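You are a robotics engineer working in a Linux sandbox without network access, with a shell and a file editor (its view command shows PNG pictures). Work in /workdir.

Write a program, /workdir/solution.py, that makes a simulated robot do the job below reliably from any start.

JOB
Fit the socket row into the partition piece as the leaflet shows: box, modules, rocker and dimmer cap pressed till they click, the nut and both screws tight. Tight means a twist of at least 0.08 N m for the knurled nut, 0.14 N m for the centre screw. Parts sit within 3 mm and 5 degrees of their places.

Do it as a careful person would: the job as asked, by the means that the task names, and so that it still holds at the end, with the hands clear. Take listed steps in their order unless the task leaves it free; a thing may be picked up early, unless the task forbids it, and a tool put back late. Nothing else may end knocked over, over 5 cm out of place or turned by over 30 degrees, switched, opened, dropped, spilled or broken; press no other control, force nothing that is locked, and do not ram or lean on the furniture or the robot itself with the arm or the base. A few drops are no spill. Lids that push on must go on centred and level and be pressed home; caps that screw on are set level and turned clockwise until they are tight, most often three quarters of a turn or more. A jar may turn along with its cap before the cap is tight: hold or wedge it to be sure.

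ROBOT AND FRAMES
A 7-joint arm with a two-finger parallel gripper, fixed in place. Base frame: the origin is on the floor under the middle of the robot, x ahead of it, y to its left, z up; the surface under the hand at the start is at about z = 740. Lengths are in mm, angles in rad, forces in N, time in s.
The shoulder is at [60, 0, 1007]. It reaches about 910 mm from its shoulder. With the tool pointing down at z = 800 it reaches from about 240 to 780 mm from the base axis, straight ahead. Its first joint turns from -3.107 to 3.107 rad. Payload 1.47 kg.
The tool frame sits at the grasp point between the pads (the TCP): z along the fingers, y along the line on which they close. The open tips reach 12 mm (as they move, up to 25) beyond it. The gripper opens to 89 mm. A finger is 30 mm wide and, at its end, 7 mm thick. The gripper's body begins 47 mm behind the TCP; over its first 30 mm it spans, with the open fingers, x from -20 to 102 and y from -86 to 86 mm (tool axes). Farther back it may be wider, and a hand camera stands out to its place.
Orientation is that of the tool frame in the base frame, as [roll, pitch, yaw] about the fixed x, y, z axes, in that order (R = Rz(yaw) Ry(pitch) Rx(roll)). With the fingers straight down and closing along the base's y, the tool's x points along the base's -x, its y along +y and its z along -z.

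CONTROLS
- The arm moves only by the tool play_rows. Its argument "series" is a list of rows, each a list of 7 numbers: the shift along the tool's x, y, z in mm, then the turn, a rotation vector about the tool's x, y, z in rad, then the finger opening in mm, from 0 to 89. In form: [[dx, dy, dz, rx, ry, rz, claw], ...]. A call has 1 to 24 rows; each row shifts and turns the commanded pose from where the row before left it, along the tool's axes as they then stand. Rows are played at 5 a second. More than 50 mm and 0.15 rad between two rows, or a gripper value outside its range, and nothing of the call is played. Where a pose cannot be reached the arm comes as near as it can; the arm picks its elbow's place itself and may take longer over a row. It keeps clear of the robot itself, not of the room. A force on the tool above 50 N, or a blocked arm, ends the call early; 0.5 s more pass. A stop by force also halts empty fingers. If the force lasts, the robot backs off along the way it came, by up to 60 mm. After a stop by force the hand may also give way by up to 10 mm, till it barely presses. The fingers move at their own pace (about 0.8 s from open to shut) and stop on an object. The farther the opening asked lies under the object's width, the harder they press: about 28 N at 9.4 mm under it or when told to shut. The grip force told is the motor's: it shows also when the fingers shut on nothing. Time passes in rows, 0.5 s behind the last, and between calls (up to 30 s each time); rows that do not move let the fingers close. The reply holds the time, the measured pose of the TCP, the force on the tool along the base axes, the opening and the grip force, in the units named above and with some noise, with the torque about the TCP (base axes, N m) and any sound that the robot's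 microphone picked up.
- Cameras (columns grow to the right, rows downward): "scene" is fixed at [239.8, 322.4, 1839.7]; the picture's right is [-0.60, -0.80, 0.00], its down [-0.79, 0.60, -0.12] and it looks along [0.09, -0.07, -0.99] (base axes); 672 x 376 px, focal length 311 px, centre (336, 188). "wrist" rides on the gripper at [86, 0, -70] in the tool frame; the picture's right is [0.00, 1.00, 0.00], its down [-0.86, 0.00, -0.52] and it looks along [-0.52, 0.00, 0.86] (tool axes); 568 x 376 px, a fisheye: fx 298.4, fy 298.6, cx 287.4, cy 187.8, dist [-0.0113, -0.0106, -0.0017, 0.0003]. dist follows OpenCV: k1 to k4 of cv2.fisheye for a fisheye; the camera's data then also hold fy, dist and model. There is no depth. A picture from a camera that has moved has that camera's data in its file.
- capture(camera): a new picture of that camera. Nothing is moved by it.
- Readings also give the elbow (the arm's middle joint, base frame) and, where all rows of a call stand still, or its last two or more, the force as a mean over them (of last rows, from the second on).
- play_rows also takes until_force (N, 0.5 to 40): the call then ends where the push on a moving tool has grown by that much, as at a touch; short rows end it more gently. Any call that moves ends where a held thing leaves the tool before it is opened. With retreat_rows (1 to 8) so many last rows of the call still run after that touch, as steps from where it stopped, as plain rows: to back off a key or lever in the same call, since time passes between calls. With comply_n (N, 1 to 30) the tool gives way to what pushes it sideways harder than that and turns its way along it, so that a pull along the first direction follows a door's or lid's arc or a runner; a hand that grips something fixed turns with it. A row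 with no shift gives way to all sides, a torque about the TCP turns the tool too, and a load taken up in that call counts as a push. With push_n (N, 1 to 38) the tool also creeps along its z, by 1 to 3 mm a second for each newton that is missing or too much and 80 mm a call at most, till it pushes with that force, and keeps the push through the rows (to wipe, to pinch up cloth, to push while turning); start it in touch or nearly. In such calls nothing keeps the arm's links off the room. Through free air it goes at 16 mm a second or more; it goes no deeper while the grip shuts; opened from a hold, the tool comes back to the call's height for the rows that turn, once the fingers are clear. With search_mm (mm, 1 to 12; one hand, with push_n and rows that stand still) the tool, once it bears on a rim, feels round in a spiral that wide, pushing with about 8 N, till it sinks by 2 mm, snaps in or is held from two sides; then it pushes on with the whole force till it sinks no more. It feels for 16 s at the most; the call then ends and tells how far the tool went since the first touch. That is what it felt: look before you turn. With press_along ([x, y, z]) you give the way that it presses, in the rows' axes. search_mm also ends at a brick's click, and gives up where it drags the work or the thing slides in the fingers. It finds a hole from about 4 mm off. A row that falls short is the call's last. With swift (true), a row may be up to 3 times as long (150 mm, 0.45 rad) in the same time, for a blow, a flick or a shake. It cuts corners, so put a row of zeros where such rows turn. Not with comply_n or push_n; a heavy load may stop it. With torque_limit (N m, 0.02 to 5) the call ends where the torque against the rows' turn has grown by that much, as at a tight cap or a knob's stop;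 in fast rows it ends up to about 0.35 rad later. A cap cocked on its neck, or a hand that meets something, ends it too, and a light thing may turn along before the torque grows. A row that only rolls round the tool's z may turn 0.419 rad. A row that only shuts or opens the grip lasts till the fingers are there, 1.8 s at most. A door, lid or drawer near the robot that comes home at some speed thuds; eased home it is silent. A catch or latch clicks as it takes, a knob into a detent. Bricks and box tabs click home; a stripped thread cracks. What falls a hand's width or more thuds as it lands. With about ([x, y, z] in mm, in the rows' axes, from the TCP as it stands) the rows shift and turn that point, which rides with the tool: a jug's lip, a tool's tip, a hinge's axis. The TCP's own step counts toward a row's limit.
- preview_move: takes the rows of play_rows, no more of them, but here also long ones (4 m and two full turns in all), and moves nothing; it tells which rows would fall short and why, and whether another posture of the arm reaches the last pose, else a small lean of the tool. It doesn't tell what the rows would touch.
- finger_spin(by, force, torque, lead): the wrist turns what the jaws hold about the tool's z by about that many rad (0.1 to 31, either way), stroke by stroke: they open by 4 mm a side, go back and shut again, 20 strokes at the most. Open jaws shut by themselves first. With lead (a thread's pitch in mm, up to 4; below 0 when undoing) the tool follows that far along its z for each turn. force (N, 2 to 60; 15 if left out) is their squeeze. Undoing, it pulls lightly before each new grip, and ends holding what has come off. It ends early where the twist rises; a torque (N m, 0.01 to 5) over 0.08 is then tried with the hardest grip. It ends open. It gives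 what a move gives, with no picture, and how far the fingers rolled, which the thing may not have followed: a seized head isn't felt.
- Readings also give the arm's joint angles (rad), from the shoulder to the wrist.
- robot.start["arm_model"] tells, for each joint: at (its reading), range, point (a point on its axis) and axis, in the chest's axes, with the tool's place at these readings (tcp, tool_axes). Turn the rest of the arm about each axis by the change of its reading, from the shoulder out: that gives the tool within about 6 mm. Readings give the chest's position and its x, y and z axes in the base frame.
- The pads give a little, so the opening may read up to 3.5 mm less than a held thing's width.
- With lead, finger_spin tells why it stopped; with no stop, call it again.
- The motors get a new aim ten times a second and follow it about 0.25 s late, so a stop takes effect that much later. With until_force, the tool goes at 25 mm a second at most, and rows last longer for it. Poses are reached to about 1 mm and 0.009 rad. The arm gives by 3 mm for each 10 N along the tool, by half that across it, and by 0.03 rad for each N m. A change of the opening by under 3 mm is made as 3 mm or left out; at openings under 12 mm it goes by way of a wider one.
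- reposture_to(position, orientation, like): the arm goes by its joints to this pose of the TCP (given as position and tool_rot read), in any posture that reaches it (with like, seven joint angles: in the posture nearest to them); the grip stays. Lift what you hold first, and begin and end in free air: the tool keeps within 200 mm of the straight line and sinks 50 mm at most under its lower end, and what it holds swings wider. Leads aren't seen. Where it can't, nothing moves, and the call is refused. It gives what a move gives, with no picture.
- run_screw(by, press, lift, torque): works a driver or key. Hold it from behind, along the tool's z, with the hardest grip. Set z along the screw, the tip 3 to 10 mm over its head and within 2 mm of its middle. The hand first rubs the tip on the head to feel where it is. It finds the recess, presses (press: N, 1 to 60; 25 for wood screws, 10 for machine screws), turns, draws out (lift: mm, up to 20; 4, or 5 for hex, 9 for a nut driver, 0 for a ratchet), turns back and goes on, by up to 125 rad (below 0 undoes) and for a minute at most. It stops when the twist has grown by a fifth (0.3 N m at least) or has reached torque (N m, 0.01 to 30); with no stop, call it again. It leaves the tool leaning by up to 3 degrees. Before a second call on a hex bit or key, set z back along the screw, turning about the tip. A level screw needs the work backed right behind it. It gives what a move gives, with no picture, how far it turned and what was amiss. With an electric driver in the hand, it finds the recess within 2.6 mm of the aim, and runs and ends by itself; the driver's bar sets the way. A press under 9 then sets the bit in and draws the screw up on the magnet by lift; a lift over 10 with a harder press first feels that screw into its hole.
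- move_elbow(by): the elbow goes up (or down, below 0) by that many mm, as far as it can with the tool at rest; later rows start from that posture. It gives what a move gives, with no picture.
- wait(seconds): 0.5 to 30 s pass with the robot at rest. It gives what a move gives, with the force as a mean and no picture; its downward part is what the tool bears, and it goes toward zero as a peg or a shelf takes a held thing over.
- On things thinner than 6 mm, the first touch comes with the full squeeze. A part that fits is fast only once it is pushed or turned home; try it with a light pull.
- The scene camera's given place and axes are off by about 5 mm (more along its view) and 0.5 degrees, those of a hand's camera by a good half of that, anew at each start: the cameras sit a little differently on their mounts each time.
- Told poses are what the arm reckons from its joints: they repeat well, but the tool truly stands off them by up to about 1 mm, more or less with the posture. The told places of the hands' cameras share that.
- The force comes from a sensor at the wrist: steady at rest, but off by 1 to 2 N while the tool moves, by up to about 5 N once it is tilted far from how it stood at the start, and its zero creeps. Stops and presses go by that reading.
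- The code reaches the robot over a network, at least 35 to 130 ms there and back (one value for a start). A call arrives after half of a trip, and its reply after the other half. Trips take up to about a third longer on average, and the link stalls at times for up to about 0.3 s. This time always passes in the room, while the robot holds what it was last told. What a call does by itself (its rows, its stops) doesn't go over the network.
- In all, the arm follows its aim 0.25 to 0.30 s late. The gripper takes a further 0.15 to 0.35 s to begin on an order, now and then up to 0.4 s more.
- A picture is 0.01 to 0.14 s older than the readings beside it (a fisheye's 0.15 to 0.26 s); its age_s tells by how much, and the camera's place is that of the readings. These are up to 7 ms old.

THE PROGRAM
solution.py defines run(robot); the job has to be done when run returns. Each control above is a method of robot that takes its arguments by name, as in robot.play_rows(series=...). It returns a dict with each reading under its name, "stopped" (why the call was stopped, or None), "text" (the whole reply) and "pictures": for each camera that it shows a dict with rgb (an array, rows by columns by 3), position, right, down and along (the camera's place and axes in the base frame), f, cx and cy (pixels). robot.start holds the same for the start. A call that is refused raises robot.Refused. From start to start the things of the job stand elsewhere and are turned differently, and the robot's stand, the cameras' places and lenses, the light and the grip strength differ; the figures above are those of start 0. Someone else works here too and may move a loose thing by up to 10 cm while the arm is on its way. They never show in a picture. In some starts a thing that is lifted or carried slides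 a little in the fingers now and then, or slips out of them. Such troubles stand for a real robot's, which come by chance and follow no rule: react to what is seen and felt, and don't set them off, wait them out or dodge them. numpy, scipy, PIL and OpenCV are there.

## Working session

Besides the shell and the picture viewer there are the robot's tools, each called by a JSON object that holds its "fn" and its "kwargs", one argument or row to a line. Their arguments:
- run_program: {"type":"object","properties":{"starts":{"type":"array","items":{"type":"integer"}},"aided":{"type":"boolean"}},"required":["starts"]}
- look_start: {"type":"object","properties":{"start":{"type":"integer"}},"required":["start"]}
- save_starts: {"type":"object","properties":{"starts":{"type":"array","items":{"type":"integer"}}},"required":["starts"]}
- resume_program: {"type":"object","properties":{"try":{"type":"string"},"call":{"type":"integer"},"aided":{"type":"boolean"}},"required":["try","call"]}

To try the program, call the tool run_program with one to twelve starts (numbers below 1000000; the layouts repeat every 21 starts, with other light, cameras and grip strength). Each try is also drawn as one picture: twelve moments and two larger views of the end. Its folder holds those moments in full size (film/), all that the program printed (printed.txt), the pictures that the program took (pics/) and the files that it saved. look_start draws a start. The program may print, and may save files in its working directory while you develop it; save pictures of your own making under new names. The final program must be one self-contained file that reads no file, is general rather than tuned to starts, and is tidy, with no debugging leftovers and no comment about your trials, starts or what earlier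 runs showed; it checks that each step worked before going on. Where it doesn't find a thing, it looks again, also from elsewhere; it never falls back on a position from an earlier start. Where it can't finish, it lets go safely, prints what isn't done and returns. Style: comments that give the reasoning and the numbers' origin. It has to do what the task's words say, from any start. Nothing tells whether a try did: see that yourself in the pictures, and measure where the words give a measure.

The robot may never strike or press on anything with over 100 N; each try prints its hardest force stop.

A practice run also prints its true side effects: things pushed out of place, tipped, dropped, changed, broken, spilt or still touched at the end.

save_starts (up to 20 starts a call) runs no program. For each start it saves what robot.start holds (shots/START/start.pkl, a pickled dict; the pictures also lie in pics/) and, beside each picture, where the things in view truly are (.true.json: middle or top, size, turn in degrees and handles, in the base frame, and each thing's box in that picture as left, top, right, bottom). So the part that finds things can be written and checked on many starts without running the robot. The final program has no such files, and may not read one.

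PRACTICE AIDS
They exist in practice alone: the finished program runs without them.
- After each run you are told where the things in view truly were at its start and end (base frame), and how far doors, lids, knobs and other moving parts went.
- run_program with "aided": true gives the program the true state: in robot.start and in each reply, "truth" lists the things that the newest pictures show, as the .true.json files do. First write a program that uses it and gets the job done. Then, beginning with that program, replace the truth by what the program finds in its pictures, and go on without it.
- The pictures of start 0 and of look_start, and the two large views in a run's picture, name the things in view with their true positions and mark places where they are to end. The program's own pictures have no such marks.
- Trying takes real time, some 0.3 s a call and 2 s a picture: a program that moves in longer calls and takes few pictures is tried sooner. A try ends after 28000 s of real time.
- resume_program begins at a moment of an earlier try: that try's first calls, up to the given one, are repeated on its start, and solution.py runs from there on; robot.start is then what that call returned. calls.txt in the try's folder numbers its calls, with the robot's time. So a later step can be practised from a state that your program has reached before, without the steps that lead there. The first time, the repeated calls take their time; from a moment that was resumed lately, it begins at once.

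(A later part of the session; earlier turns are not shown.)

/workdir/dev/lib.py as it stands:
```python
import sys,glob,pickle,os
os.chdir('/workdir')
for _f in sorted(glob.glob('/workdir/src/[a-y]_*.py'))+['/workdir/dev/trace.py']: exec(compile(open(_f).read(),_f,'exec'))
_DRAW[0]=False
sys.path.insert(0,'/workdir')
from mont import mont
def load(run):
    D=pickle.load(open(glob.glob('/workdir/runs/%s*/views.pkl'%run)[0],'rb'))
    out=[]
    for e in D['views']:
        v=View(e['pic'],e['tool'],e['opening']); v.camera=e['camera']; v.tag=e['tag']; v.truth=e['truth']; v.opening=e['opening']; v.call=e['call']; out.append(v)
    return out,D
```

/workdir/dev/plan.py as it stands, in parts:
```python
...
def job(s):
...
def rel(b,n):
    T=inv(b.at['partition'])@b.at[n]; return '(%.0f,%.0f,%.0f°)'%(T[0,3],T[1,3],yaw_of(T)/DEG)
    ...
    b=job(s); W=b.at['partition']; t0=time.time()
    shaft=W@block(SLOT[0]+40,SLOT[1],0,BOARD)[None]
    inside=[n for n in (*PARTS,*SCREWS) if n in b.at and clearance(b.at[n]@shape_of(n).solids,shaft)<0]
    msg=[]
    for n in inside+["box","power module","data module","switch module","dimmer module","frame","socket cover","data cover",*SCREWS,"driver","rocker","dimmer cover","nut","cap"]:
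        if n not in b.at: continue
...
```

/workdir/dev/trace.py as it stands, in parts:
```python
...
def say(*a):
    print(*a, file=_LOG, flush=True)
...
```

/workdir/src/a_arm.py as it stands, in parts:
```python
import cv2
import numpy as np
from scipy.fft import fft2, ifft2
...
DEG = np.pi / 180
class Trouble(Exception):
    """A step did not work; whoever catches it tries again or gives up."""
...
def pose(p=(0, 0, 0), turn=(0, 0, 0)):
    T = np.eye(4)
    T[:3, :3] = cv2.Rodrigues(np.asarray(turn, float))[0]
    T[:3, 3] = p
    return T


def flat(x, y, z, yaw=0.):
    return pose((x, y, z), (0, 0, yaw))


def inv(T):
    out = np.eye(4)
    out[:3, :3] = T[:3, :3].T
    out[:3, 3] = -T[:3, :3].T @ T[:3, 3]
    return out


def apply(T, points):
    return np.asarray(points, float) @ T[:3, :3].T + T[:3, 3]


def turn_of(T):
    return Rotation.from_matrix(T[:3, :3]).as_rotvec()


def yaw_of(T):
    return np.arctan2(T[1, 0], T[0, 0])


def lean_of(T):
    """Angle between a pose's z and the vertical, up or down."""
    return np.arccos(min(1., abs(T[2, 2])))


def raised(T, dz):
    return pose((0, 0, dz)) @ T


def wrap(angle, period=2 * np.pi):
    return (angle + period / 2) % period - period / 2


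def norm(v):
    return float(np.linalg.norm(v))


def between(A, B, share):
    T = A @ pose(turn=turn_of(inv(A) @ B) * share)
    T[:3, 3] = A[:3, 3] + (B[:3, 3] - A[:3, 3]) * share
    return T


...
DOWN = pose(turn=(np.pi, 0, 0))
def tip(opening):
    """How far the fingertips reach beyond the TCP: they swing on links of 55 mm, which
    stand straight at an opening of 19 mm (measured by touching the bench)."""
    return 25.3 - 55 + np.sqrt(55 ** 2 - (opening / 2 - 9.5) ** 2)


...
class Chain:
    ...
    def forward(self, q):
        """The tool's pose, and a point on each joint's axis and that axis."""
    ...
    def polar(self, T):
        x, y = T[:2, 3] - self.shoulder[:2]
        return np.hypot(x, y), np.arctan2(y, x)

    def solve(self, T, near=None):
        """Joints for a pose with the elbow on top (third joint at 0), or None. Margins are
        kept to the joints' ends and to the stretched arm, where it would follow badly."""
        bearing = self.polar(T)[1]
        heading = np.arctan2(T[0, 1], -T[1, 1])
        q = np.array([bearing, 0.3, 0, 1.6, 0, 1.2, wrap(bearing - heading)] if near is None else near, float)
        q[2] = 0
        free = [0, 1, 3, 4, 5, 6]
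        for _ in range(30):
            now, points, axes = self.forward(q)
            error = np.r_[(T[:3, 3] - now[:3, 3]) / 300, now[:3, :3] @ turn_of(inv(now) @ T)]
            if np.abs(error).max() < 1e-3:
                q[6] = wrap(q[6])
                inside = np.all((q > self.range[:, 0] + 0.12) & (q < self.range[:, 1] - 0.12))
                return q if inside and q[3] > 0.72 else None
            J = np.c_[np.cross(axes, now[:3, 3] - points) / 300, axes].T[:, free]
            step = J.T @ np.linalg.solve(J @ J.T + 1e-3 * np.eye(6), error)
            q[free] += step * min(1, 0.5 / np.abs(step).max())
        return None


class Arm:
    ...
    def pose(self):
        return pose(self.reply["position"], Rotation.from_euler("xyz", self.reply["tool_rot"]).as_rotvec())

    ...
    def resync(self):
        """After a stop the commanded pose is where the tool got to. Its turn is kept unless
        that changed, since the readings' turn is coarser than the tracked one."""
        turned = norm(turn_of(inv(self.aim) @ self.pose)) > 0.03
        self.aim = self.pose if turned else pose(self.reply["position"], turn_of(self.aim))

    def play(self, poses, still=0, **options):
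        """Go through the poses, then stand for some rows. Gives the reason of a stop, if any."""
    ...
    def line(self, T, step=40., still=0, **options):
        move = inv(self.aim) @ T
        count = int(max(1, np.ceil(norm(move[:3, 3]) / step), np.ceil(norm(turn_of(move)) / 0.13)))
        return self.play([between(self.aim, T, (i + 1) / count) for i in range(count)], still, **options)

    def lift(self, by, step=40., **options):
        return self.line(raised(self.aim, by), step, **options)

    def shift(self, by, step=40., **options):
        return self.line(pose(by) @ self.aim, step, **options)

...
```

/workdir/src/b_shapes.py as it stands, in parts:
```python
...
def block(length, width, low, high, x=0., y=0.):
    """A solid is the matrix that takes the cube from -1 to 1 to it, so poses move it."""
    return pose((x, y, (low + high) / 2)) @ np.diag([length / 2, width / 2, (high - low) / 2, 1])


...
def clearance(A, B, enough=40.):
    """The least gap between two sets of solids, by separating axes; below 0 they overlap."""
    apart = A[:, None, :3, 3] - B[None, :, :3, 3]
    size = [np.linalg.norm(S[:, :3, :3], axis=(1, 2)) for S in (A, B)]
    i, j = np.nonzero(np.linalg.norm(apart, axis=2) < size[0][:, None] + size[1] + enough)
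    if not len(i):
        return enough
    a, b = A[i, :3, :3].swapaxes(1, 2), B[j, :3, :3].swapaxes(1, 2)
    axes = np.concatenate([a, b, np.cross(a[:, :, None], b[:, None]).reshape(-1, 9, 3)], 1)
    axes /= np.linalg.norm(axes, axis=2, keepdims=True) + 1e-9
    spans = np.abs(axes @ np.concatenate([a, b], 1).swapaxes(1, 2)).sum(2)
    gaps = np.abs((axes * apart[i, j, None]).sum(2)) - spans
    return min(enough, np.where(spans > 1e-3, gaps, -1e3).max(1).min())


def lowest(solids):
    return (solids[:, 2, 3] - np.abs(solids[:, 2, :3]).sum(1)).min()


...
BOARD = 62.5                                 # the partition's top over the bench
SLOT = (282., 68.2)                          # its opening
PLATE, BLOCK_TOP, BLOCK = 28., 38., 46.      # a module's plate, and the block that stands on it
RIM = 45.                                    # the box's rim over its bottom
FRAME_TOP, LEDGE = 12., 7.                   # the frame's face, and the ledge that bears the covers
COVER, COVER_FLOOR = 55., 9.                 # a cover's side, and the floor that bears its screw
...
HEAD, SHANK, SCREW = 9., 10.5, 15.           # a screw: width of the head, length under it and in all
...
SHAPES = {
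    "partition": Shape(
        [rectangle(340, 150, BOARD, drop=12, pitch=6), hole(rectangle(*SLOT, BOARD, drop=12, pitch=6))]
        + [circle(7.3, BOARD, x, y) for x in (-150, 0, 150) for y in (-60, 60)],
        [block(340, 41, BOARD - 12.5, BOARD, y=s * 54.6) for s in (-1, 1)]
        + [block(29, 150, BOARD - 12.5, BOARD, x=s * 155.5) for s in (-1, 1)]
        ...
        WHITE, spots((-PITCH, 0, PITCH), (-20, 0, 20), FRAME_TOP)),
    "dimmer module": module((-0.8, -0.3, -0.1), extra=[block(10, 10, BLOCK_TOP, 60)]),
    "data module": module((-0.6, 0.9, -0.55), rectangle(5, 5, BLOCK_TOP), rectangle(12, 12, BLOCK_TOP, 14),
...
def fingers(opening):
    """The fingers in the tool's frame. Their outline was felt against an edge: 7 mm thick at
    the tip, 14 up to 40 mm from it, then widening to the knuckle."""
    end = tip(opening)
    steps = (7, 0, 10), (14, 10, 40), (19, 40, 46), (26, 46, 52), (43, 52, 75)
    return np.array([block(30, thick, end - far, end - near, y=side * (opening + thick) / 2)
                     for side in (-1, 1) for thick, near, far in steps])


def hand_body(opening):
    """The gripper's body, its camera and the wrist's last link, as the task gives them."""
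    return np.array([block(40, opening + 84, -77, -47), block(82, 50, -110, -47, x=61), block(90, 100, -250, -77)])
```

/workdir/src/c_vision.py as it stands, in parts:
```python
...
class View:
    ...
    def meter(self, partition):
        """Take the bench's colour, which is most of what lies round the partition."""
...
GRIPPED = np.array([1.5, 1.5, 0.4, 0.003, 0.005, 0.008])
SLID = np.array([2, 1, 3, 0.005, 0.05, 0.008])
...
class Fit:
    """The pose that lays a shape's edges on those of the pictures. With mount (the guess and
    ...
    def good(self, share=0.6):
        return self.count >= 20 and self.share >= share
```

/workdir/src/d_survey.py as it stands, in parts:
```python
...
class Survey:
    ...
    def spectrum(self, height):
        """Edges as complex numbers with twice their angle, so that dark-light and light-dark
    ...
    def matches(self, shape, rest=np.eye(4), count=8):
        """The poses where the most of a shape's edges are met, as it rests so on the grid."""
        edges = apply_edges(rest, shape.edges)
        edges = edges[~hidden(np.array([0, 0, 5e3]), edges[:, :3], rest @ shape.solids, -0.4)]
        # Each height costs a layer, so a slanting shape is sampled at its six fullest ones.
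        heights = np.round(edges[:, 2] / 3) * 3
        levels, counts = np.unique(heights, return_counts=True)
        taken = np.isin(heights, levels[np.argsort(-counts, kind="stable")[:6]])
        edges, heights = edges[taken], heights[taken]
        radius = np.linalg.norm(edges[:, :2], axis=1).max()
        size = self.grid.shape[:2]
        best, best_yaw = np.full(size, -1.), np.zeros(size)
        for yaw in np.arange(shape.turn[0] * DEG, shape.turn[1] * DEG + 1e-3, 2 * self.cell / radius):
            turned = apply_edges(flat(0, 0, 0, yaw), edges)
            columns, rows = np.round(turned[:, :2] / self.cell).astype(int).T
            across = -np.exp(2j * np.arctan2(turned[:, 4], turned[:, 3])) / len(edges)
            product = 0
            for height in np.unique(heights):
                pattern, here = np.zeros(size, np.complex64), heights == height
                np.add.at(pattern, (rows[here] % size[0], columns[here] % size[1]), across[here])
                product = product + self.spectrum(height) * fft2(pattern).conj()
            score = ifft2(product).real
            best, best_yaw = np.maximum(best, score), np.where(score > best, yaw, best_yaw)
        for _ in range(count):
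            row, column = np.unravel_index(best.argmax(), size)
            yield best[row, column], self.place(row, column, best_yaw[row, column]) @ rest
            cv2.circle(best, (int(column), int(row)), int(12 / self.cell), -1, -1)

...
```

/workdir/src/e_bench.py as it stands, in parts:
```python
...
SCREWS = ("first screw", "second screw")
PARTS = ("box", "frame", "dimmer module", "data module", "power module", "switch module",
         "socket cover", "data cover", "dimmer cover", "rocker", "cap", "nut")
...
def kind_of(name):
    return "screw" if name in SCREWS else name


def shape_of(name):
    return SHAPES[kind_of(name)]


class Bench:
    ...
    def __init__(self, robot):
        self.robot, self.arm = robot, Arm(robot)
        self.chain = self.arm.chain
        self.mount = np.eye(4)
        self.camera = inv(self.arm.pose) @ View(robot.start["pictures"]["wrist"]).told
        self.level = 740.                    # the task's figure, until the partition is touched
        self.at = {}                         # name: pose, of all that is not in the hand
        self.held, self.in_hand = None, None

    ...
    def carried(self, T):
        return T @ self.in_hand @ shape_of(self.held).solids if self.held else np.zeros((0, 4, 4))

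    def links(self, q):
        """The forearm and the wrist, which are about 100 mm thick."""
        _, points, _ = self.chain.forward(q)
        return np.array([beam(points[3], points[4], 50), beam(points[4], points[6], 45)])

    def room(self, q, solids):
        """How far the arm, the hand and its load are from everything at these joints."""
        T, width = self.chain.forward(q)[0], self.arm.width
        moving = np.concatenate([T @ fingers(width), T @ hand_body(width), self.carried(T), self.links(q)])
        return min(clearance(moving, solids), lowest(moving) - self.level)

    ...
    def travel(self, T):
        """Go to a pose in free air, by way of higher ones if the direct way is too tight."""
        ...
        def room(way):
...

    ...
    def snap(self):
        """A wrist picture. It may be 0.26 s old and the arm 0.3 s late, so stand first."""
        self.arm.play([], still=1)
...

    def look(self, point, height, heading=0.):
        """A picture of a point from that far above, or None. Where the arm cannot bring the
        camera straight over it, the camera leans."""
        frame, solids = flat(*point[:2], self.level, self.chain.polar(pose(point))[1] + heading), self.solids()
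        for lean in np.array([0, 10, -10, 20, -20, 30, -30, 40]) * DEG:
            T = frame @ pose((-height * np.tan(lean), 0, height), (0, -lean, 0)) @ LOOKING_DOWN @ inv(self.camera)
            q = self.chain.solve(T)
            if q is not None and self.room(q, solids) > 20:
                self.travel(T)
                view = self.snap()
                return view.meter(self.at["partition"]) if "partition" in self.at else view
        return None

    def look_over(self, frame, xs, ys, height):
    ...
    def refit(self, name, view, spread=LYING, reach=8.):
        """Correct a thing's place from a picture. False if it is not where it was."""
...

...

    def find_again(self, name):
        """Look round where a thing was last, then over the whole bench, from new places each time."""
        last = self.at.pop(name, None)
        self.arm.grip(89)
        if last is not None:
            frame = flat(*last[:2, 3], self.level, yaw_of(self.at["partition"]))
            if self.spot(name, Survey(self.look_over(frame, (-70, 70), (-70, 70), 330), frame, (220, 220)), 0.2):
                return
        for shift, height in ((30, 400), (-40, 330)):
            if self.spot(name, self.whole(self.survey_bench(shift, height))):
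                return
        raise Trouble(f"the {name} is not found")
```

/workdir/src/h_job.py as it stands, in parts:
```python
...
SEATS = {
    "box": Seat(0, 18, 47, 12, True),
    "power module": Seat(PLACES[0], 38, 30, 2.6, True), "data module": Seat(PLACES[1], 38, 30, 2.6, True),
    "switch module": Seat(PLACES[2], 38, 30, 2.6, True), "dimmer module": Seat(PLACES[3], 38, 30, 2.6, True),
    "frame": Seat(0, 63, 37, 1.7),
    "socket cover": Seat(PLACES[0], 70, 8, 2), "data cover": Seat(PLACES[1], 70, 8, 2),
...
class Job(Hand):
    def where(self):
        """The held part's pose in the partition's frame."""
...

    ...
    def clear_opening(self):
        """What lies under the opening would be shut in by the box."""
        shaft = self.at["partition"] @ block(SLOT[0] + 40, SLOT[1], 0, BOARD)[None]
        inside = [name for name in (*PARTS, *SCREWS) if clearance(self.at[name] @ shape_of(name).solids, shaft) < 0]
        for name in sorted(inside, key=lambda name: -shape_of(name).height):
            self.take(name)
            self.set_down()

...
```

View /workdir/v/a.png

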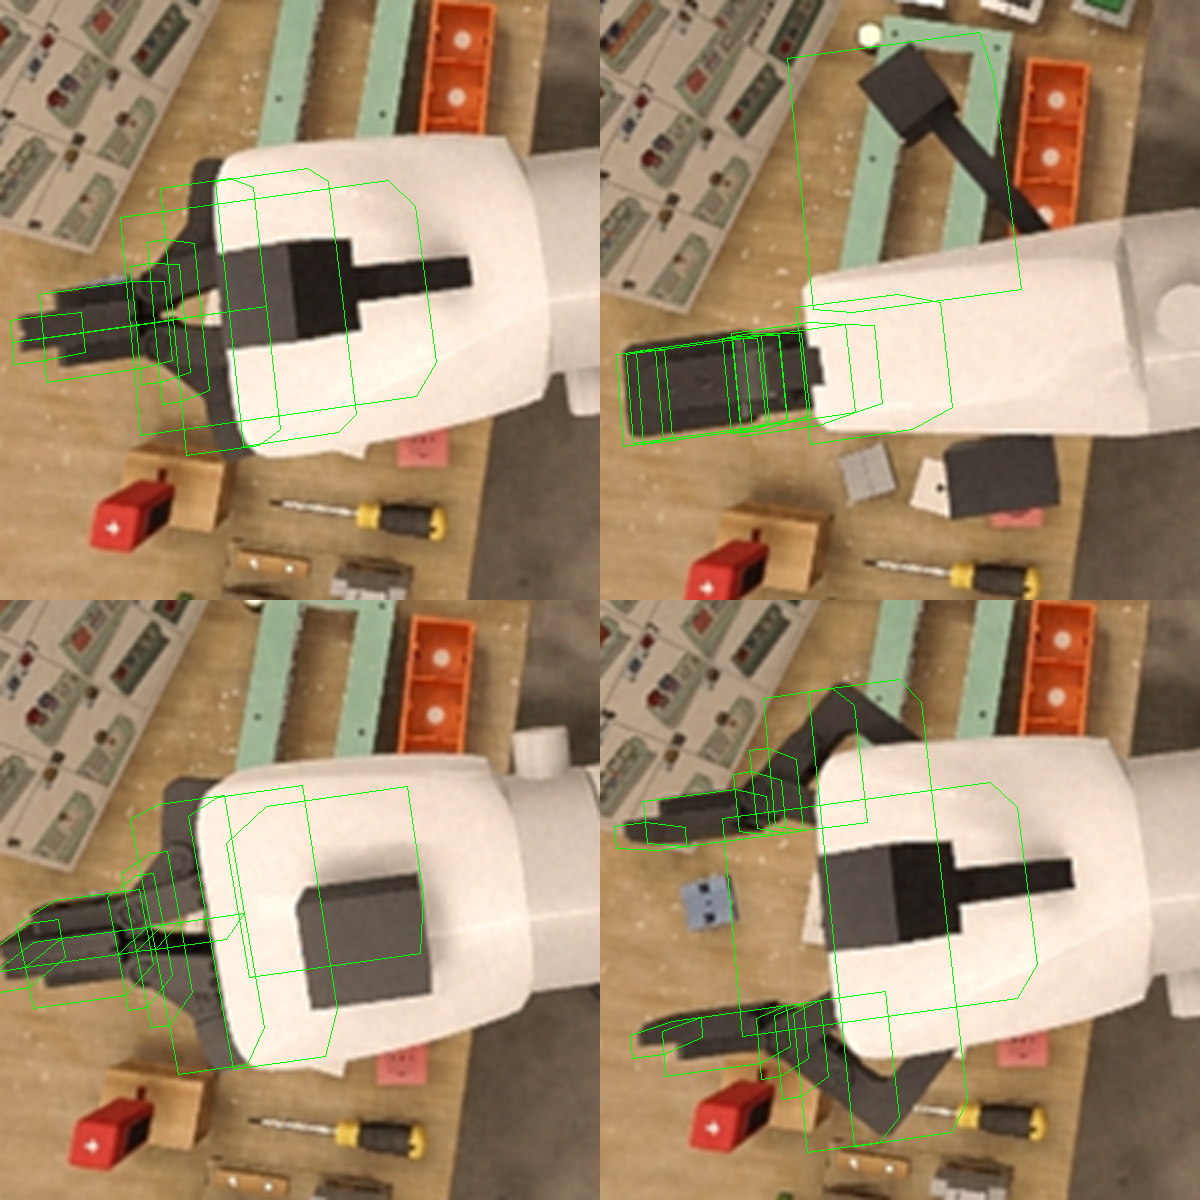

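```bash
cd /workdir && python3 - <<'E'
import re
def sub(f,a,b):
    s=open(f).read(); assert s.count(a)==1,(f,a,s.count(a)); open(f,'w').write(s.replace(a,b))
f='src/b_shapes.py'
sub(f,'''    axes /= np.linalg.norm(axes, axis=2, keepdims=True) + 1e-9
    spans = np.abs(axes @ np.concatenate([a, b], 1).swapaxes(1, 2)).sum(2)
    gaps = np.abs((axes * apart[i, j, None]).sum(2)) - spans
    return min(enough, np.where(spans > 1e-3, gaps, -1e3).max(1).min())''','''    lengths = np.linalg.norm(axes, axis=2)
    gaps = np.abs((axes * apart[i, j, None]).sum(2)) - np.abs(axes @ np.concatenate([a, b], 1).swapaxes(1, 2)).sum(2)
    return min(enough, np.where(lengths > 1e-3, gaps / (lengths + 1e-9), -1e3).max(1).min())''')
sub(f,"(26, 46, 52), (43, 52, 75)","(26, 46, 52), (34, 52, 56), (43, 56, 75)")
sub(f,'''    """The gripper's body, its camera and the wrist's last link, as the task gives them."""
    return np.array([block(40, opening + 84, -77, -47), block(82, 50, -110, -47, x=61), block(90, 100, -250, -77)])''',
'''    """As the scene camera shows them: the fingers' links, the tapering body, the wrist's last
    link, the camera and its stalk, and a small box on the back."""
    return np.array([block(30, opening + 90, -85, -47), block(46, 98, -75, -47), block(58, 98, -105, -75),
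                     block(76, 98, -150, -105), block(90, 100, -250, -150), block(36, 26, -102, -62, x=89),
                     block(44, 10, -128, -90, x=56), block(26, 38, -120, -78, x=-43)])


def hand(opening):
    return np.concatenate([fingers(opening), hand_body(opening)])''')
sub(f,'extra=[block(10, 10, BLOCK_TOP, 60)]','extra=[block(BUSH, BUSH, BLOCK_TOP, 48), block(6, 6, 48, 60)]')
sub(f,'RIM = 45. ','BUSH = 10.                                   # the threaded bush on the dimmer module\nRIM = 45. ')
f='src/a_arm.py'
sub(f,'''kept to the joints' ends and to the stretched arm, where it would follow badly."""''','''kept to the joints' ends and to the stretched arm, where it would follow badly, and the
        elbow is kept from swinging far back, where the camera's mast stands."""''')
sub(f,"return q if inside and q[3] > 0.72 else None","return q if inside and q[3] > 0.72 and q[1] > -0.75 else None")
f='src/e_bench.py'
sub(f,"T, width = self.chain.forward(q)[0], self.arm.width\n        moving = np.concatenate([T @ fingers(width), T @ hand_body(width), self.carried(T), self.links(q)])",
"T = self.chain.forward(q)[0]\n        moving = np.concatenate([T @ hand(self.arm.width), self.carried(T), self.links(q)])")
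sub(f,'''            if q is not None and self.room(q, solids) > 20:
                self.travel(T)
                view = self.snap()
                return view.meter(self.at["partition"]) if "partition" in self.at else view
''','''            if q is not None and self.room(q, solids) > 20:
                with suppress(Trouble):
                    self.travel(T)
                    view = self.snap()
                    return view.meter(self.at["partition"]) if "partition" in self.at else view
''')
sub(f,"(0, 10, -10, 20, -20, 30, -30, 40)".replace('(','[').replace(')',']'),"[0, 10, -10, 20, -20, 30, -30, 40, -40]")
sub(f,'''        self.at = {}                         # name: pose, of all that is not in the hand
''','''        self.at = {}                         # name: pose, of all that is known and not in the hand
        self.last = {}                       # where each lost thing was last
''')
sub(f,'''        last = self.at.pop(name, None)
        self.arm.grip(89)
        if last is not None:
            frame = flat(*last[:2, 3], self.level, yaw_of(self.at["partition"]))
''','''        self.arm.grip(89)
        if name in self.last:
            frame = flat(*self.last[name][:2, 3], self.level, yaw_of(self.at["partition"]))
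''')
sub(f,'''    def find_again(self, name):''','''    def lose(self, name):
        self.last[name] = self.at.pop(name)

    def find_again(self, name):''')
sub('src/a_arm.py','import cv2\n','import heapq\nfrom contextlib import suppress\nfrom itertools import product\n\nimport cv2\n')
sub('src/d_survey.py','''            product = 0
''','''            met = 0
''')
sub('src/d_survey.py','product = product + self.spectrum(height) * fft2(pattern).conj()\n            score = ifft2(product).real','met = met + self.spectrum(height) * fft2(pattern).conj()\n            score = ifft2(met).real')
E
cat > src/f_hand.py <<'E'


# ---------------------------------------------------------------- planning grips

class Grip:
    """A way to hold a part: the camera's heading in the part's frame, the width between the
    pads, and how high over the part's foot the fingertips end. fits: it can be fitted so.
    Pads that come askew need more room, span, until they have turned the part square."""

    def __init__(self, heading, width, low, fits=True, x=0., tilt=0., span=None):
        self.heading, self.width, self.low, self.fits, self.x, self.tilt = heading * DEG, width, low, fits, x, tilt * DEG
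        self.span = span or width

    def tool(self, tilt=0., slide=0.):
        """The tool in the part's frame. A tilt about the closing line keeps the pads flat on
        the part and brings the wrist nearer; then the pads' low corner is set on the middle."""
        tilt += self.tilt
        ends = pose((slide + 22 * np.sin(tilt), 0, self.low + 15 * abs(np.sin(tilt))), (0, -tilt, 0))
        return flat(self.x, 0, 0, self.heading) @ ends @ DOWN @ pose((0, 0, -tip(self.width)))


def square(width, low, across_fits=True):
    return [Grip(heading + skew, width, low, not skew and (heading % 180 == 90 or across_fits),
                 span=width / np.cos(skew * DEG) + 30 * np.tan(abs(skew) * DEG))
            for heading in (0, 90, 180, 270) for skew in (0, -15, 15, -30, 30)]


def round_about(width, low):
    return [Grip(heading, width, low) for heading in range(0, 360, 15)]


GRIPS = {
    # The box hangs level from its middle divider; outside it the fingers would meet the board.
    "box": [Grip(heading, 2, 20) for heading in (90, 270)],
    # Across the row the fingers would land on the box's pins.
    **{name: square(BLOCK, PLATE + 1.5, False) for name in SHAPES if "module" in name},
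    "frame": [Grip(heading, 81, 3) for heading in (0, 180)]
    + [Grip(heading, 24, 1.5, False) for heading in (90, 270)],
    "socket cover": square(COVER, 7), "data cover": square(COVER, 7), "rocker": square(COVER, 7),
    "dimmer cover": square(COVER, 5.5), "nut": round_about(21, 2.5), "cap": round_about(36, 8),
    # The head goes in the pads' corner, so that the shank stands clear of the fingers' side.
    "screw": [Grip(0, HEAD, 1, x=11.5)] + [Grip(heading, HEAD, 1, False, -3, span=HEAD + 8 * abs(np.sin(heading * DEG)))
                                           for heading in range(0, 360, 15)],
    # The driver often stands too far out for an upright hand. From the side the camera also sees its pad.
    "driver": [Grip(270, 42, 172, tilt=tilt) for tilt in (-30, -35, -40)]}
GRIPS["dimmer module"] += [Grip(heading, BUSH, BLOCK_TOP + 1.5, False) for heading in (0, 90, 180, 270)]

HOVER = 90.       # the tool looks from this far over a grip; the fingertips then clear the partition


class Planner(Bench):
    """Finds ways to get at a part. It moves nothing."""

    def reachable(self, T, *rises):
        q = self.chain.solve(T)
        return q is not None and all(self.chain.solve(raised(T, rise), q) is not None for rise in rises)

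    def play_left(self, T, opening, width, solids):
        """The least gap round the hand while it comes down on a grip and shuts."""
        moving = np.concatenate([T @ pose((0, 0, tip(width) - tip(opening))) @ fingers(opening), T @ hand_body(opening)])
        return clearance(np.concatenate([raised(moving, rise) for rise in (0, 8, 20, 40, 65)]), solids, 6.)

    def on_bench(self, T):
        """What lies between things that stand on the bench is bench."""
        hull = cv2.convexHull(np.float32([P[:2, 3] for P in self.at.values()]))
        return cv2.pointPolygonTest(hull, tuple(T[:2, 3]), True) > -10

    def in_opening(self, name):
        shaft = self.at["partition"] @ block(SLOT[0], SLOT[1], 0, BOARD)[None]
        return clearance(self.at[name] @ shape_of(name).solids, shaft) < 0

    def grips(self, name, at):
        """The grips with room for the hand on a part that lies so, the cheapest first: grip,
        tool in the part's frame, opening, and whether the part can be fitted from it."""
        solids, options = self.solids(name), []
        for grip, tilt, slide in product(GRIPS[kind_of(name)], np.array([0, 12, 24, 36, 48, -12, -24]) * DEG, (0, 8, -8)):
            fits = grip.fits and tilt == 0 and slide == 0
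            cost = 10 * (not fits) + 10 * abs(tilt) + abs(slide) / 4 + 20 * (grip.span / grip.width - 1)
            options.append((cost, len(options), grip, grip.tool(tilt, slide), fits, None))
        heapq.heapify(options)
        while options:
            cost, order, grip, tool, fits, opening = heapq.heappop(options)
            if opening:
                yield grip, tool, opening, fits
                continue
            # The play is shared between the part's side of the fingers and the other.
            T, openings = at @ tool, [min(89, grip.span + 2 * margin) for margin in (8, 5, 3)]
            gap, opening = max((min(self.play_left(T, opening, grip.width, solids), (opening - grip.span) / 2 - 1.5), opening)
                               for opening in openings)
            if gap > 0.5 and self.reachable(T, HOVER):
                heapq.heappush(options, (cost + 4 / gap + 0.1 * abs(self.chain.solve(T)[6]), order, grip, tool, fits, opening))

    def way_out(self, name, grip, tool):
        """The tool's poses that take a part up to over the board, or None. A part that reaches
        under the board is first slid clear; one in the opening is turned square to it."""
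        W, T, solids = self.at["partition"], raised(self.at[name], 2), self.solids(name)
        moving = np.concatenate([shape_of(name).solids, tool @ hand(grip.width)])
        board, (x, y) = W @ SHAPES["partition"].solids, (inv(W) @ T)[:2, 3]
        turn = wrap(yaw_of(inv(W) @ T), np.pi / 2) * (shape_of(name).turn != (0, 0) and name not in SCREWS)
        centred = [W @ flat(to, 0, 0, -turn) @ pose((-x, -y, 0)) @ inv(W) @ T
                   for to in (np.clip(x, -80, 80), x) if self.in_opening(name)]
        aside = [W @ pose((far * np.cos(a), far * np.sin(a), 0)) @ inv(W) @ T
                 for far in (4, 8, 14, 22, 35, 50, 70) for a in np.arange(8) * np.pi / 4]
        least = min(1, clearance(T @ moving, solids)) - 0.1

        def slides(ends):
            for end in ends:
                way = [between(T, end, share) for share in np.linspace(0, 1, 2 + int(norm((end - T)[:3, 3]) / 4))]
                if clearance(np.concatenate([P @ moving for P in way]), solids) > least and self.reachable(end @ tool, HOVER):
                    yield way

        for wanted in (2.5, 0.3):
            for way in slides([T, *centred, *aside]):
                if clearance(np.concatenate([raised(way[-1], rise) @ moving for rise in range(0, 64, 8)]), board) > wanted:
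                    return [P @ tool for P in way]
        for way in slides(centred):
            way += self.thread(way[-1], moving, solids)
            if way[-1][2, 3] > self.level + BOARD and self.reachable(way[-1] @ tool, 20):
                return [P @ tool for P in way]
        return None

    def thread(self, T, moving, solids):
        """A module's plate is wider than the opening, so it has to come out tipped about the
        row. Of the ways over a lattice of rise, side step and tip, the widest is taken."""
        axis = self.at["partition"] @ pose((0, 0, PLATE))
        queue, seen = [(-2., 0, 0, (0, 0, 0), [])], {(0, 0, 0)}
        while queue:
            tightness, _, _, here, way = heapq.heappop(queue)
            if here[0] * 3 > BOARD + 25:
                return way
            for step in ((1, 0, 0), (0, 1, 0), (0, -1, 0), (0, 0, 1), (0, 0, -1)):
                rise, side, tipped = there = tuple(np.add(here, step))
                if there not in seen and abs(side) <= 6 and abs(tipped) <= 10:
                    seen.add(there)
                    P = axis @ pose((0, 1.5 * side, 3 * rise), (5 * tipped * DEG, 0, 0)) @ inv(axis) @ T
                    gap = min(clearance(P @ moving, solids, 2.), lowest(P @ moving) - self.level + 1)
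                    if gap > 0.3:
                        heapq.heappush(queue, (max(tightness, -gap), -rise, len(way), there, way + [P]))
        return []

    def plan_grip(self, name):
        """The cheapest grip from which the part can be taken out, or None."""
        for (grip, tool, opening, fits), _ in zip(self.grips(name, self.at[name]), range(12)):
            if self.way_out(name, grip, tool):
                return grip, tool, opening, fits
        return None

    def plan_rake(self, name):
        """Where shut fingers come down behind a part that has no room round it, and by what
        they push it to where it has. They lean over the part so as to reach under the board."""
        T, solids, shut = self.at[name], self.solids(name), hand(0)
        own = T @ shape_of(name).solids
        least = min(1, clearance(own, solids)) - 0.1
        for length, heading in product((45, 70, 100), range(0, 360, 30)):
            ahead = flat(*T[:2, 3], self.level, yaw_of(self.at["partition"]) + heading * DEG)
            push = length * ahead[:3, 0]
            if clearance(np.concatenate([pose(push * share) @ own for share in np.linspace(0, 1, 6)]), solids) < least \
                    or not self.on_bench(pose(push) @ T):
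                continue
            best, widest = None, 0.5
            for lean, tilt, side in product((0, 12, 24, 30, 35, 40), (0, 20, -20), (90, -90)):
                tool = ahead @ pose(turn=(0, lean * DEG, 0)) @ flat(0, 0, 0, side * DEG) @ pose(turn=(0, tilt * DEG, 0)) @ DOWN
                tool = raised(tool, self.level + 1.5 - lowest(tool @ shut))
                tool = pose((ahead[:3, 3] - apply(tool, (0, 0, tip(0)))) * (1, 1, 0)) @ tool
                while clearance(tool @ shut, own, 3.) < 2:
                    tool = pose(-ahead[:3, 0]) @ tool
                stroke = [tool @ pose((0, 0, -back)) for back in range(0, 120, 10)] + [pose(push * share) @ tool for share in (0.5, 1)]
                gap = clearance(np.concatenate([P @ shut for P in stroke]), solids, 4.)
                if gap > widest and all(self.reachable(P) for P in stroke[-3:]) and self.reachable(tool):
                    best, widest = tool, gap
            if best is not None and next(self.grips(name, pose(0.8 * push) @ T), None):
                return best, push
        raise Trouble(f"there is no room to grip the {name}")

    def free_spot(self):
        """The tool's pose for setting the held part down where it is easy to grip again."""
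        name, solids, shape = self.held, self.solids(), shape_of(self.held)
        places = [self.at["partition"] @ pose((x, y, 0)) for x in range(-360, 361, 20) for y in range(-170, 171, 20)
                  if abs(x) > 170 or abs(y) > 75]
        places = sorted(filter(self.on_bench, places), key=lambda place: abs(self.chain.polar(place)[0] - 420))
        for wanted, place, yaw in product((25, 14, 6), places, range(0, 360, 45)):
            spot = place @ flat(0, 0, 0, yaw * DEG)
            T = spot @ inv(self.in_hand)
            if clearance(spot @ shape.solids, solids) < wanted or not self.reachable(T, HOVER):
                continue
            after = [(spot @ grip.tool(), grip.width) for grip in GRIPS[kind_of(name)] if grip.fits]
            if abs(self.chain.solve(T)[6]) < 2 and self.play_left(T, self.arm.width + 16, self.arm.width, solids) > 5 \
                    and any(self.reachable(G, HOVER) and self.play_left(G, min(89, width + 16), width, solids) > 5
                            for G, width in after):
                return T
        raise Trouble(f"there is no free place for the {name}")
E
cat > src/g_take.py <<'E'


# ---------------------------------------------------------------- taking and putting

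class Hand(Planner):

    def __init__(self, robot):
        super().__init__(robot)
        self.gripped = 0.                    # the opening when the held part was taken

    def take(self, name):
        """Pick a part up. Gives whether it can be fitted from this grip."""
        arm = self.arm
        for _ in range(12):
            if name not in self.at:
                self.find_again(name)
            plan = self.plan_grip(name)
            if plan is None:
                self.rake(name)
                continue
            grip, tool, opening, fits = plan
            say('grip', name, 'heading', grip.heading / DEG, 'lean', lean_of(tool) / DEG, 'opening', opening, fits)
            hover = raised(self.at[name] @ tool, HOVER)
            arm.grip(89)
            self.travel(hover)
            if not self.refit(name, self.snap()):
                self.lose(name)
                continue
            T, way = self.at[name] @ tool, self.way_out(name, grip, tool)
            if not way or norm(T[:2, 3] - hover[:2, 3]) > 4 or norm(turn_of(inv(T) @ hover)) > 0.06 + 0.1 * (name in SCREWS):
                continue
            arm.grip(opening)
            if not (arm.line(raised(T, HOVER - 15)) or arm.line(T, step=6, until_force=6)):
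                arm.grip(0)
                # The pads give, so the opening reads up to 3.5 mm less than the width.
                if max(0.5, grip.width - 4.5) < arm.width < grip.span + 2.5:
                    # The pads centre and square the part; along them it stays as it lay.
                    off = inv(arm.pose) @ T
                    self.held, self.in_hand = name, pose(off[:3, 3] * (1, 0, 1), turn_of(off) * (0, 1, 0)) @ inv(tool)
                    self.gripped = arm.width
                    self.lose(name)
                    if len(way) > 2 and arm.play(way, until_force=12):
                        raise Trouble(f"the {name} is caught")
                    arm.lift(max(20, hover[2, 3] - arm.aim[2, 3]), step=25)
                    return fits and self.still_held(self.snap())
                say('bad width', arm.width)
                arm.grip(opening)
            arm.line(hover)
        raise Trouble(f"the {name} could not be picked up")

    def rake(self, name):
        arm, (T, push) = self.arm, self.plan_rake(name)
        say('rake', name, push, lean_of(T) / DEG)
        back = pose((0, 0, -110))
        self.travel(T @ back)
        arm.grip(0)
        if not arm.line(T, step=4, until_force=4):
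            arm.shift(push, step=5, until_force=10)
            self.at[name] = pose((arm.aim - T)[:3, 3] * (1, 1, 0)) @ self.at[name]
        arm.line(arm.aim @ back, step=15)
        self.lose(name)

    def still_held(self, view):
        """Measure how the part sits in the fingers."""
        if self.empty():
            raise Trouble(f"the {self.held} slipped out of the fingers")
        if self.held in SCREWS:
            return True
        shape, guess, pads = shape_of(self.held), view.tool @ self.in_hand, view.tool @ pose((0, 0, 18))
        fit = Fit(shape, guess, [view], GRIPPED, 4., about=pads)
        for slid in (2, 6, 10, 14):
            if not fit.good(0.8):
                other = Fit(shape, raised(guess, -slid), [view], SLID, 6., about=pads)
                fit = other if other.share > fit.share + 0.08 else fit
        if fit.good(0.5):
            self.in_hand = inv(view.tool) @ fit.pose
            say('in hand', self.in_hand[:3, 3], turn_of(self.in_hand @ DOWN) / DEG)
        return fit.good(0.5)

    def empty(self):
        """A screw that was gripped askew may turn in the fingers and get thinner."""
        return self.arm.slipped or self.arm.width < (3 if self.held in SCREWS else max(0.5, self.gripped - 12))

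    def recover(self):
        """After a trouble: get clear, and get the hand free without dropping anything."""
        arm = self.arm
        if self.held and self.empty():
            self.last[self.held], self.held = arm.pose @ self.in_hand, None
        arm.slipped = False
        arm.resync()
        arm.lift(np.clip(self.level + 200 - arm.pose[2, 3], 0, 80), step=15)
        if self.held:
            self.set_down()

    def let_go(self, margin=5.):
        self.at[self.held], self.held = self.arm.pose @ self.in_hand, None
        self.arm.grip(max(self.arm.width + 3 + 2 * margin, 16))

    def set_down(self):
        name, T = self.held, self.free_spot()
        self.travel(raised(T, HOVER))
        if self.empty():
            raise Trouble(f"the {name} slipped out of the fingers")
        self.arm.line(raised(T, 12), until_force=8)
        self.arm.line(raised(T, -4), step=2, until_force=3)
        self.let_go()
        self.at[name] = flat(*self.at[name][:2, 3], self.level, yaw_of(self.at[name]))
        self.arm.lift(HOVER)

    def fetch(self, name):
        """Get a part into the hand the way it is fitted, by way of a free spot if need be."""
        for _ in range(3):
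            if self.take(name):
                return
            self.set_down()
        raise Trouble(f"the {name} cannot be gripped the way it is fitted")
E
python3 - <<'E'
def sub(f,a,b):
    s=open(f).read(); assert s.count(a)==1,(f,a,s.count(a)); open(f,'w').write(s.replace(a,b))
sub('/workdir/src/h_job.py','''        shaft = self.at["partition"] @ block(SLOT[0] + 40, SLOT[1], 0, BOARD)[None]
        inside = [name for name in (*PARTS, *SCREWS) if clearance(self.at[name] @ shape_of(name).solids, shaft) < 0]
''','''        inside = [name for name in (*PARTS, *SCREWS) if name not in self.at or self.in_opening(name)]
''')
f='/workdir/dev/plan.py'
s=open(f).read()
a=s.index("    shaft=W@"); 
s=s[:a]+'''    inside=sorted([n for n in (*PARTS,*SCREWS) if n in b.at and b.in_opening(n)],key=lambda n:-shape_of(n).height)
    msg=[]
    for n in inside+["box","power module","data module","switch module","dimmer module","frame","socket cover","data cover",*SCREWS,"driver","rocker","dimmer cover","nut","cap"]:
        if n not in b.at: continue
        tag='*' if n in inside else ''
        try:
            p=b.plan_grip(n)
            if p is None:
                T,push=b.plan_rake(n); msg.append('%s%s RAKE lean%.0f %s'%(n,rel(b,n),lean_of(T)/DEG,(inv(W)[:3,:3]@push)[:2])); b.at[n]=pose(push)@b.at[n]; p=b.plan_grip(n)
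            g,tool,op,fits=p; way=b.way_out(n,g,tool)
            if (not fits and n!='frame' and (g.span>g.width or lean_of(tool)>.5)) or tag or len(way)>2: msg.append('%s%s%s %s h%.0f lean%.0f op%.0f way%d'%(tag,n,rel(b,n),'fit' if fits else 'stage',g.heading/DEG,lean_of(tool)/DEG,op,len(way)))
            if not fits or tag:
                b.held,b.in_hand=n,inv(tool); b.arm.reply['width']=g.width; b.lose(n); b.at[n]=b.free_spot()@b.in_hand; b.held=None
                if not b.plan_grip(n)[3]: msg.append(n+' STAGED BADLY')
        except Trouble as t: msg.append('%s%s %s'%(tag,n,t)); b.held=None
        if tag: inside.remove(n)
        elif n in SEATS: b.at[n]=W@SEATS[n].pose
        elif n!='driver': b.at.pop(n,0)
    print(s,'%.0fs'%(time.time()-t0),'; '.join(msg),flush=True)
'''
s=s.replace("for n in inside+[","for n in list(inside)+[")
open(f,'w').write(s)
E
cd dev; (python3 plan.py 0 1 2 3 4 5 6 7 8 9 > /tmp/p1.txt 2>&1 &) ; python3 plan.py 10 11 12 13 14 15 16 17 18 19 > /tmp/p2.txt 2>&1; sleep 20; cat /tmp/p1.txt /tmp/p2.txt
```

```text
0 11s second screw(326,185,83°) stage h0 lean36 op25 way2
1 2s *cap(20,9,-40°) fit h135 lean0 op52 way2; power module(208,-37,-74°) fit h90 lean0 op62 way5
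2 6s nut(100,4,-150°) RAKE lean30 [-45.   0.]; *nut(55,4,-150°) fit h240 lean0 op37 way2
3 7s *cap(-33,-2,163°) fit h285 lean0 op52 way2
4 7s *cap(-45,-16,12°) stage h75 lean0 op52 way6; first screw(66,118,-47°) stage h180 lean0 op19 way2
5 9s *nut(-34,-6,169°) fit h285 lean0 op37 way2; second screw(344,54,-138°) stage h180 lean0 op25 way2; rocker(-248,289,-20°) stage h90 lean48 op71 way2
6 9s rocker(-81,-3,77°) RAKE lean30 [45.  0.]; *rocker(-36,-3,77°) fit h0 lean0 op71 way2; *first screw(25,-8,45°) stage h30 lean0 op23 way2
7 3s *nut(24,1,-109°) fit h195 lean0 op37 way2; second screw(207,-1,126°) stage h180 lean24 op19 way2
8 4s *first screw(44,1,-24°) stage h120 lean0 op32 way2
10 2s 
11 6s *dimmer module(102,-1,92°) stage h0 lean0 op26 way47
12 13s nut(-91,-2,119°) RAKE lean24 [45. -0.]; *nut(-46,-2,119°) fit h330 lean0 op37 way2; first screw(49,112,-13°) stage h120 lean0 op32 way2; rocker(-355,220,-19°) stage h105 lean24 op81 way2
13 4s *cap(43,11,-115°) fit h210 lean0 op46 way2; switch module(330,158,21°) stage h0 lean36 op62 way2
14 2s 
15 13s switch module(313,138,-113°) stage h180 lean36 op62 way2; data cover(-345,125,32°) stage h105 lean0 op71 way2; first screw(373,51,112°) stage h0 lean48 op25 way2; second screw(98,121,-142°) stage h195 lean0 op21 way3
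16 3s *second screw(-63,-11,-89°) stage h180 lean0 op25 way2; rocker(-32,116,-149°) stage h255 lean0 op81 way2
17 7s first screw(-30,126,-43°) stage h180 lean0 op19 way2; second screw(165,-151,-127°) stage h180 lean0 op25 way2; rocker(-290,243,-29°) stage h180 lean36 op71 way2
18 9s *first screw(-3,-3,178°) stage h285 lean0 op27 way2; rocker(-378,245,-88°) stage h195 lean24 op81 way2
19 4s first screw(-66,120,-87°) stage h180 lean12 op25 way2; dimmer cover(-329,222,104°) stage h0 lean36 op71 way2
```

```bash
sleep 30; tail -2 /tmp/p1.txt; pgrep -f plan.py
```

```text
8 4s *first screw(44,1,-24°) stage h120 lean0 op32 way2
9 28s *cap(-3,11,-72°) fit h165 lean0 op52 way2; *second screw there is no room to grip the second screw; second screw there is no room to grip the second screw
```

```bash
cd /workdir/dev && cat > c23.py <<'E'
from plan import *
b=job(9); del b.at['cap']; name=SCREWS[1]; self=b; W=b.at['partition']
T, solids, shut = self.at[name], self.solids(name), hand(0)
own = T @ shape_of(name).solids
print(rel(b,name), (inv(W)@own)[:,:3,3])
ahead = flat(*T[:2, 3], self.level, yaw_of(W) + np.pi)
for lean in (30,35,38,40,43):
    tool = ahead @ pose(turn=(0, lean * DEG, 0)) @ flat(0, 0, 0, 90 * DEG) @ DOWN
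    tool = raised(tool, self.level + 1.5 - lowest(tool @ shut))
    tool = pose((ahead[:3, 3] - apply(tool, (0, 0, tip(0)))) * (1, 1, 0)) @ tool
    while clearance(tool @ shut, own, 3.) < 2: tool = pose(-ahead[:3, 0]) @ tool
    print(lean,apply(inv(W)@tool,(0,0,tip(0))),np.array([clearance((tool@shut)[i:i+1],solids,9.) for i in range(len(shut))]).round(1), b.reachable(tool), min(clearance(tool@pose((0,0,-k))@shut,solids) for k in range(0,120,10)))
E
python3 c23.py
```

```text
(129,-1,-33°) [[123.54   3.06   3.08]
 [129.66  -0.91   4.82]]
30 [154.45  -0.78   4.94] [  9.    3.4  -4.3 -10.6  -4.6  -0.6   9.    9.    9.    9.    9.    9.    9.    9.    4.3   9.    9.    9.    9.    9. ] True -10.59644095508508
35 [156.45  -0.78   5.45] [ 9.   3.7 -4.1 -9.6 -3.6  0.4  9.   9.   9.   9.   9.   9.   9.   9.   4.3  9.   9.   6.3  9.   9. ] True -9.617087545912705
38 [156.45  -0.78   5.75] [ 9.   4.1 -3.7 -7.7 -2.3  1.7  9.   9.   9.   9.   9.   9.   9.   9.   4.3  9.   9.   3.4  9.   9. ] True -7.664334451459845
40 [157.45  -0.78   5.94] [ 9.   4.4 -3.3 -6.8 -1.9  2.1  9.   9.   9.   9.   9.   9.   9.   9.   4.3  9.   9.   1.3  9.   9. ] True -6.845311427212832
43 [158.45  -0.78   6.21] [ 9.   5.  -1.9 -5.1 -1.1  2.9  9.   9.   9.   9.   9.   9.   9.   9.   4.3  5.1  9.  -1.9  9.   5.8] True -5.13940413221306
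```

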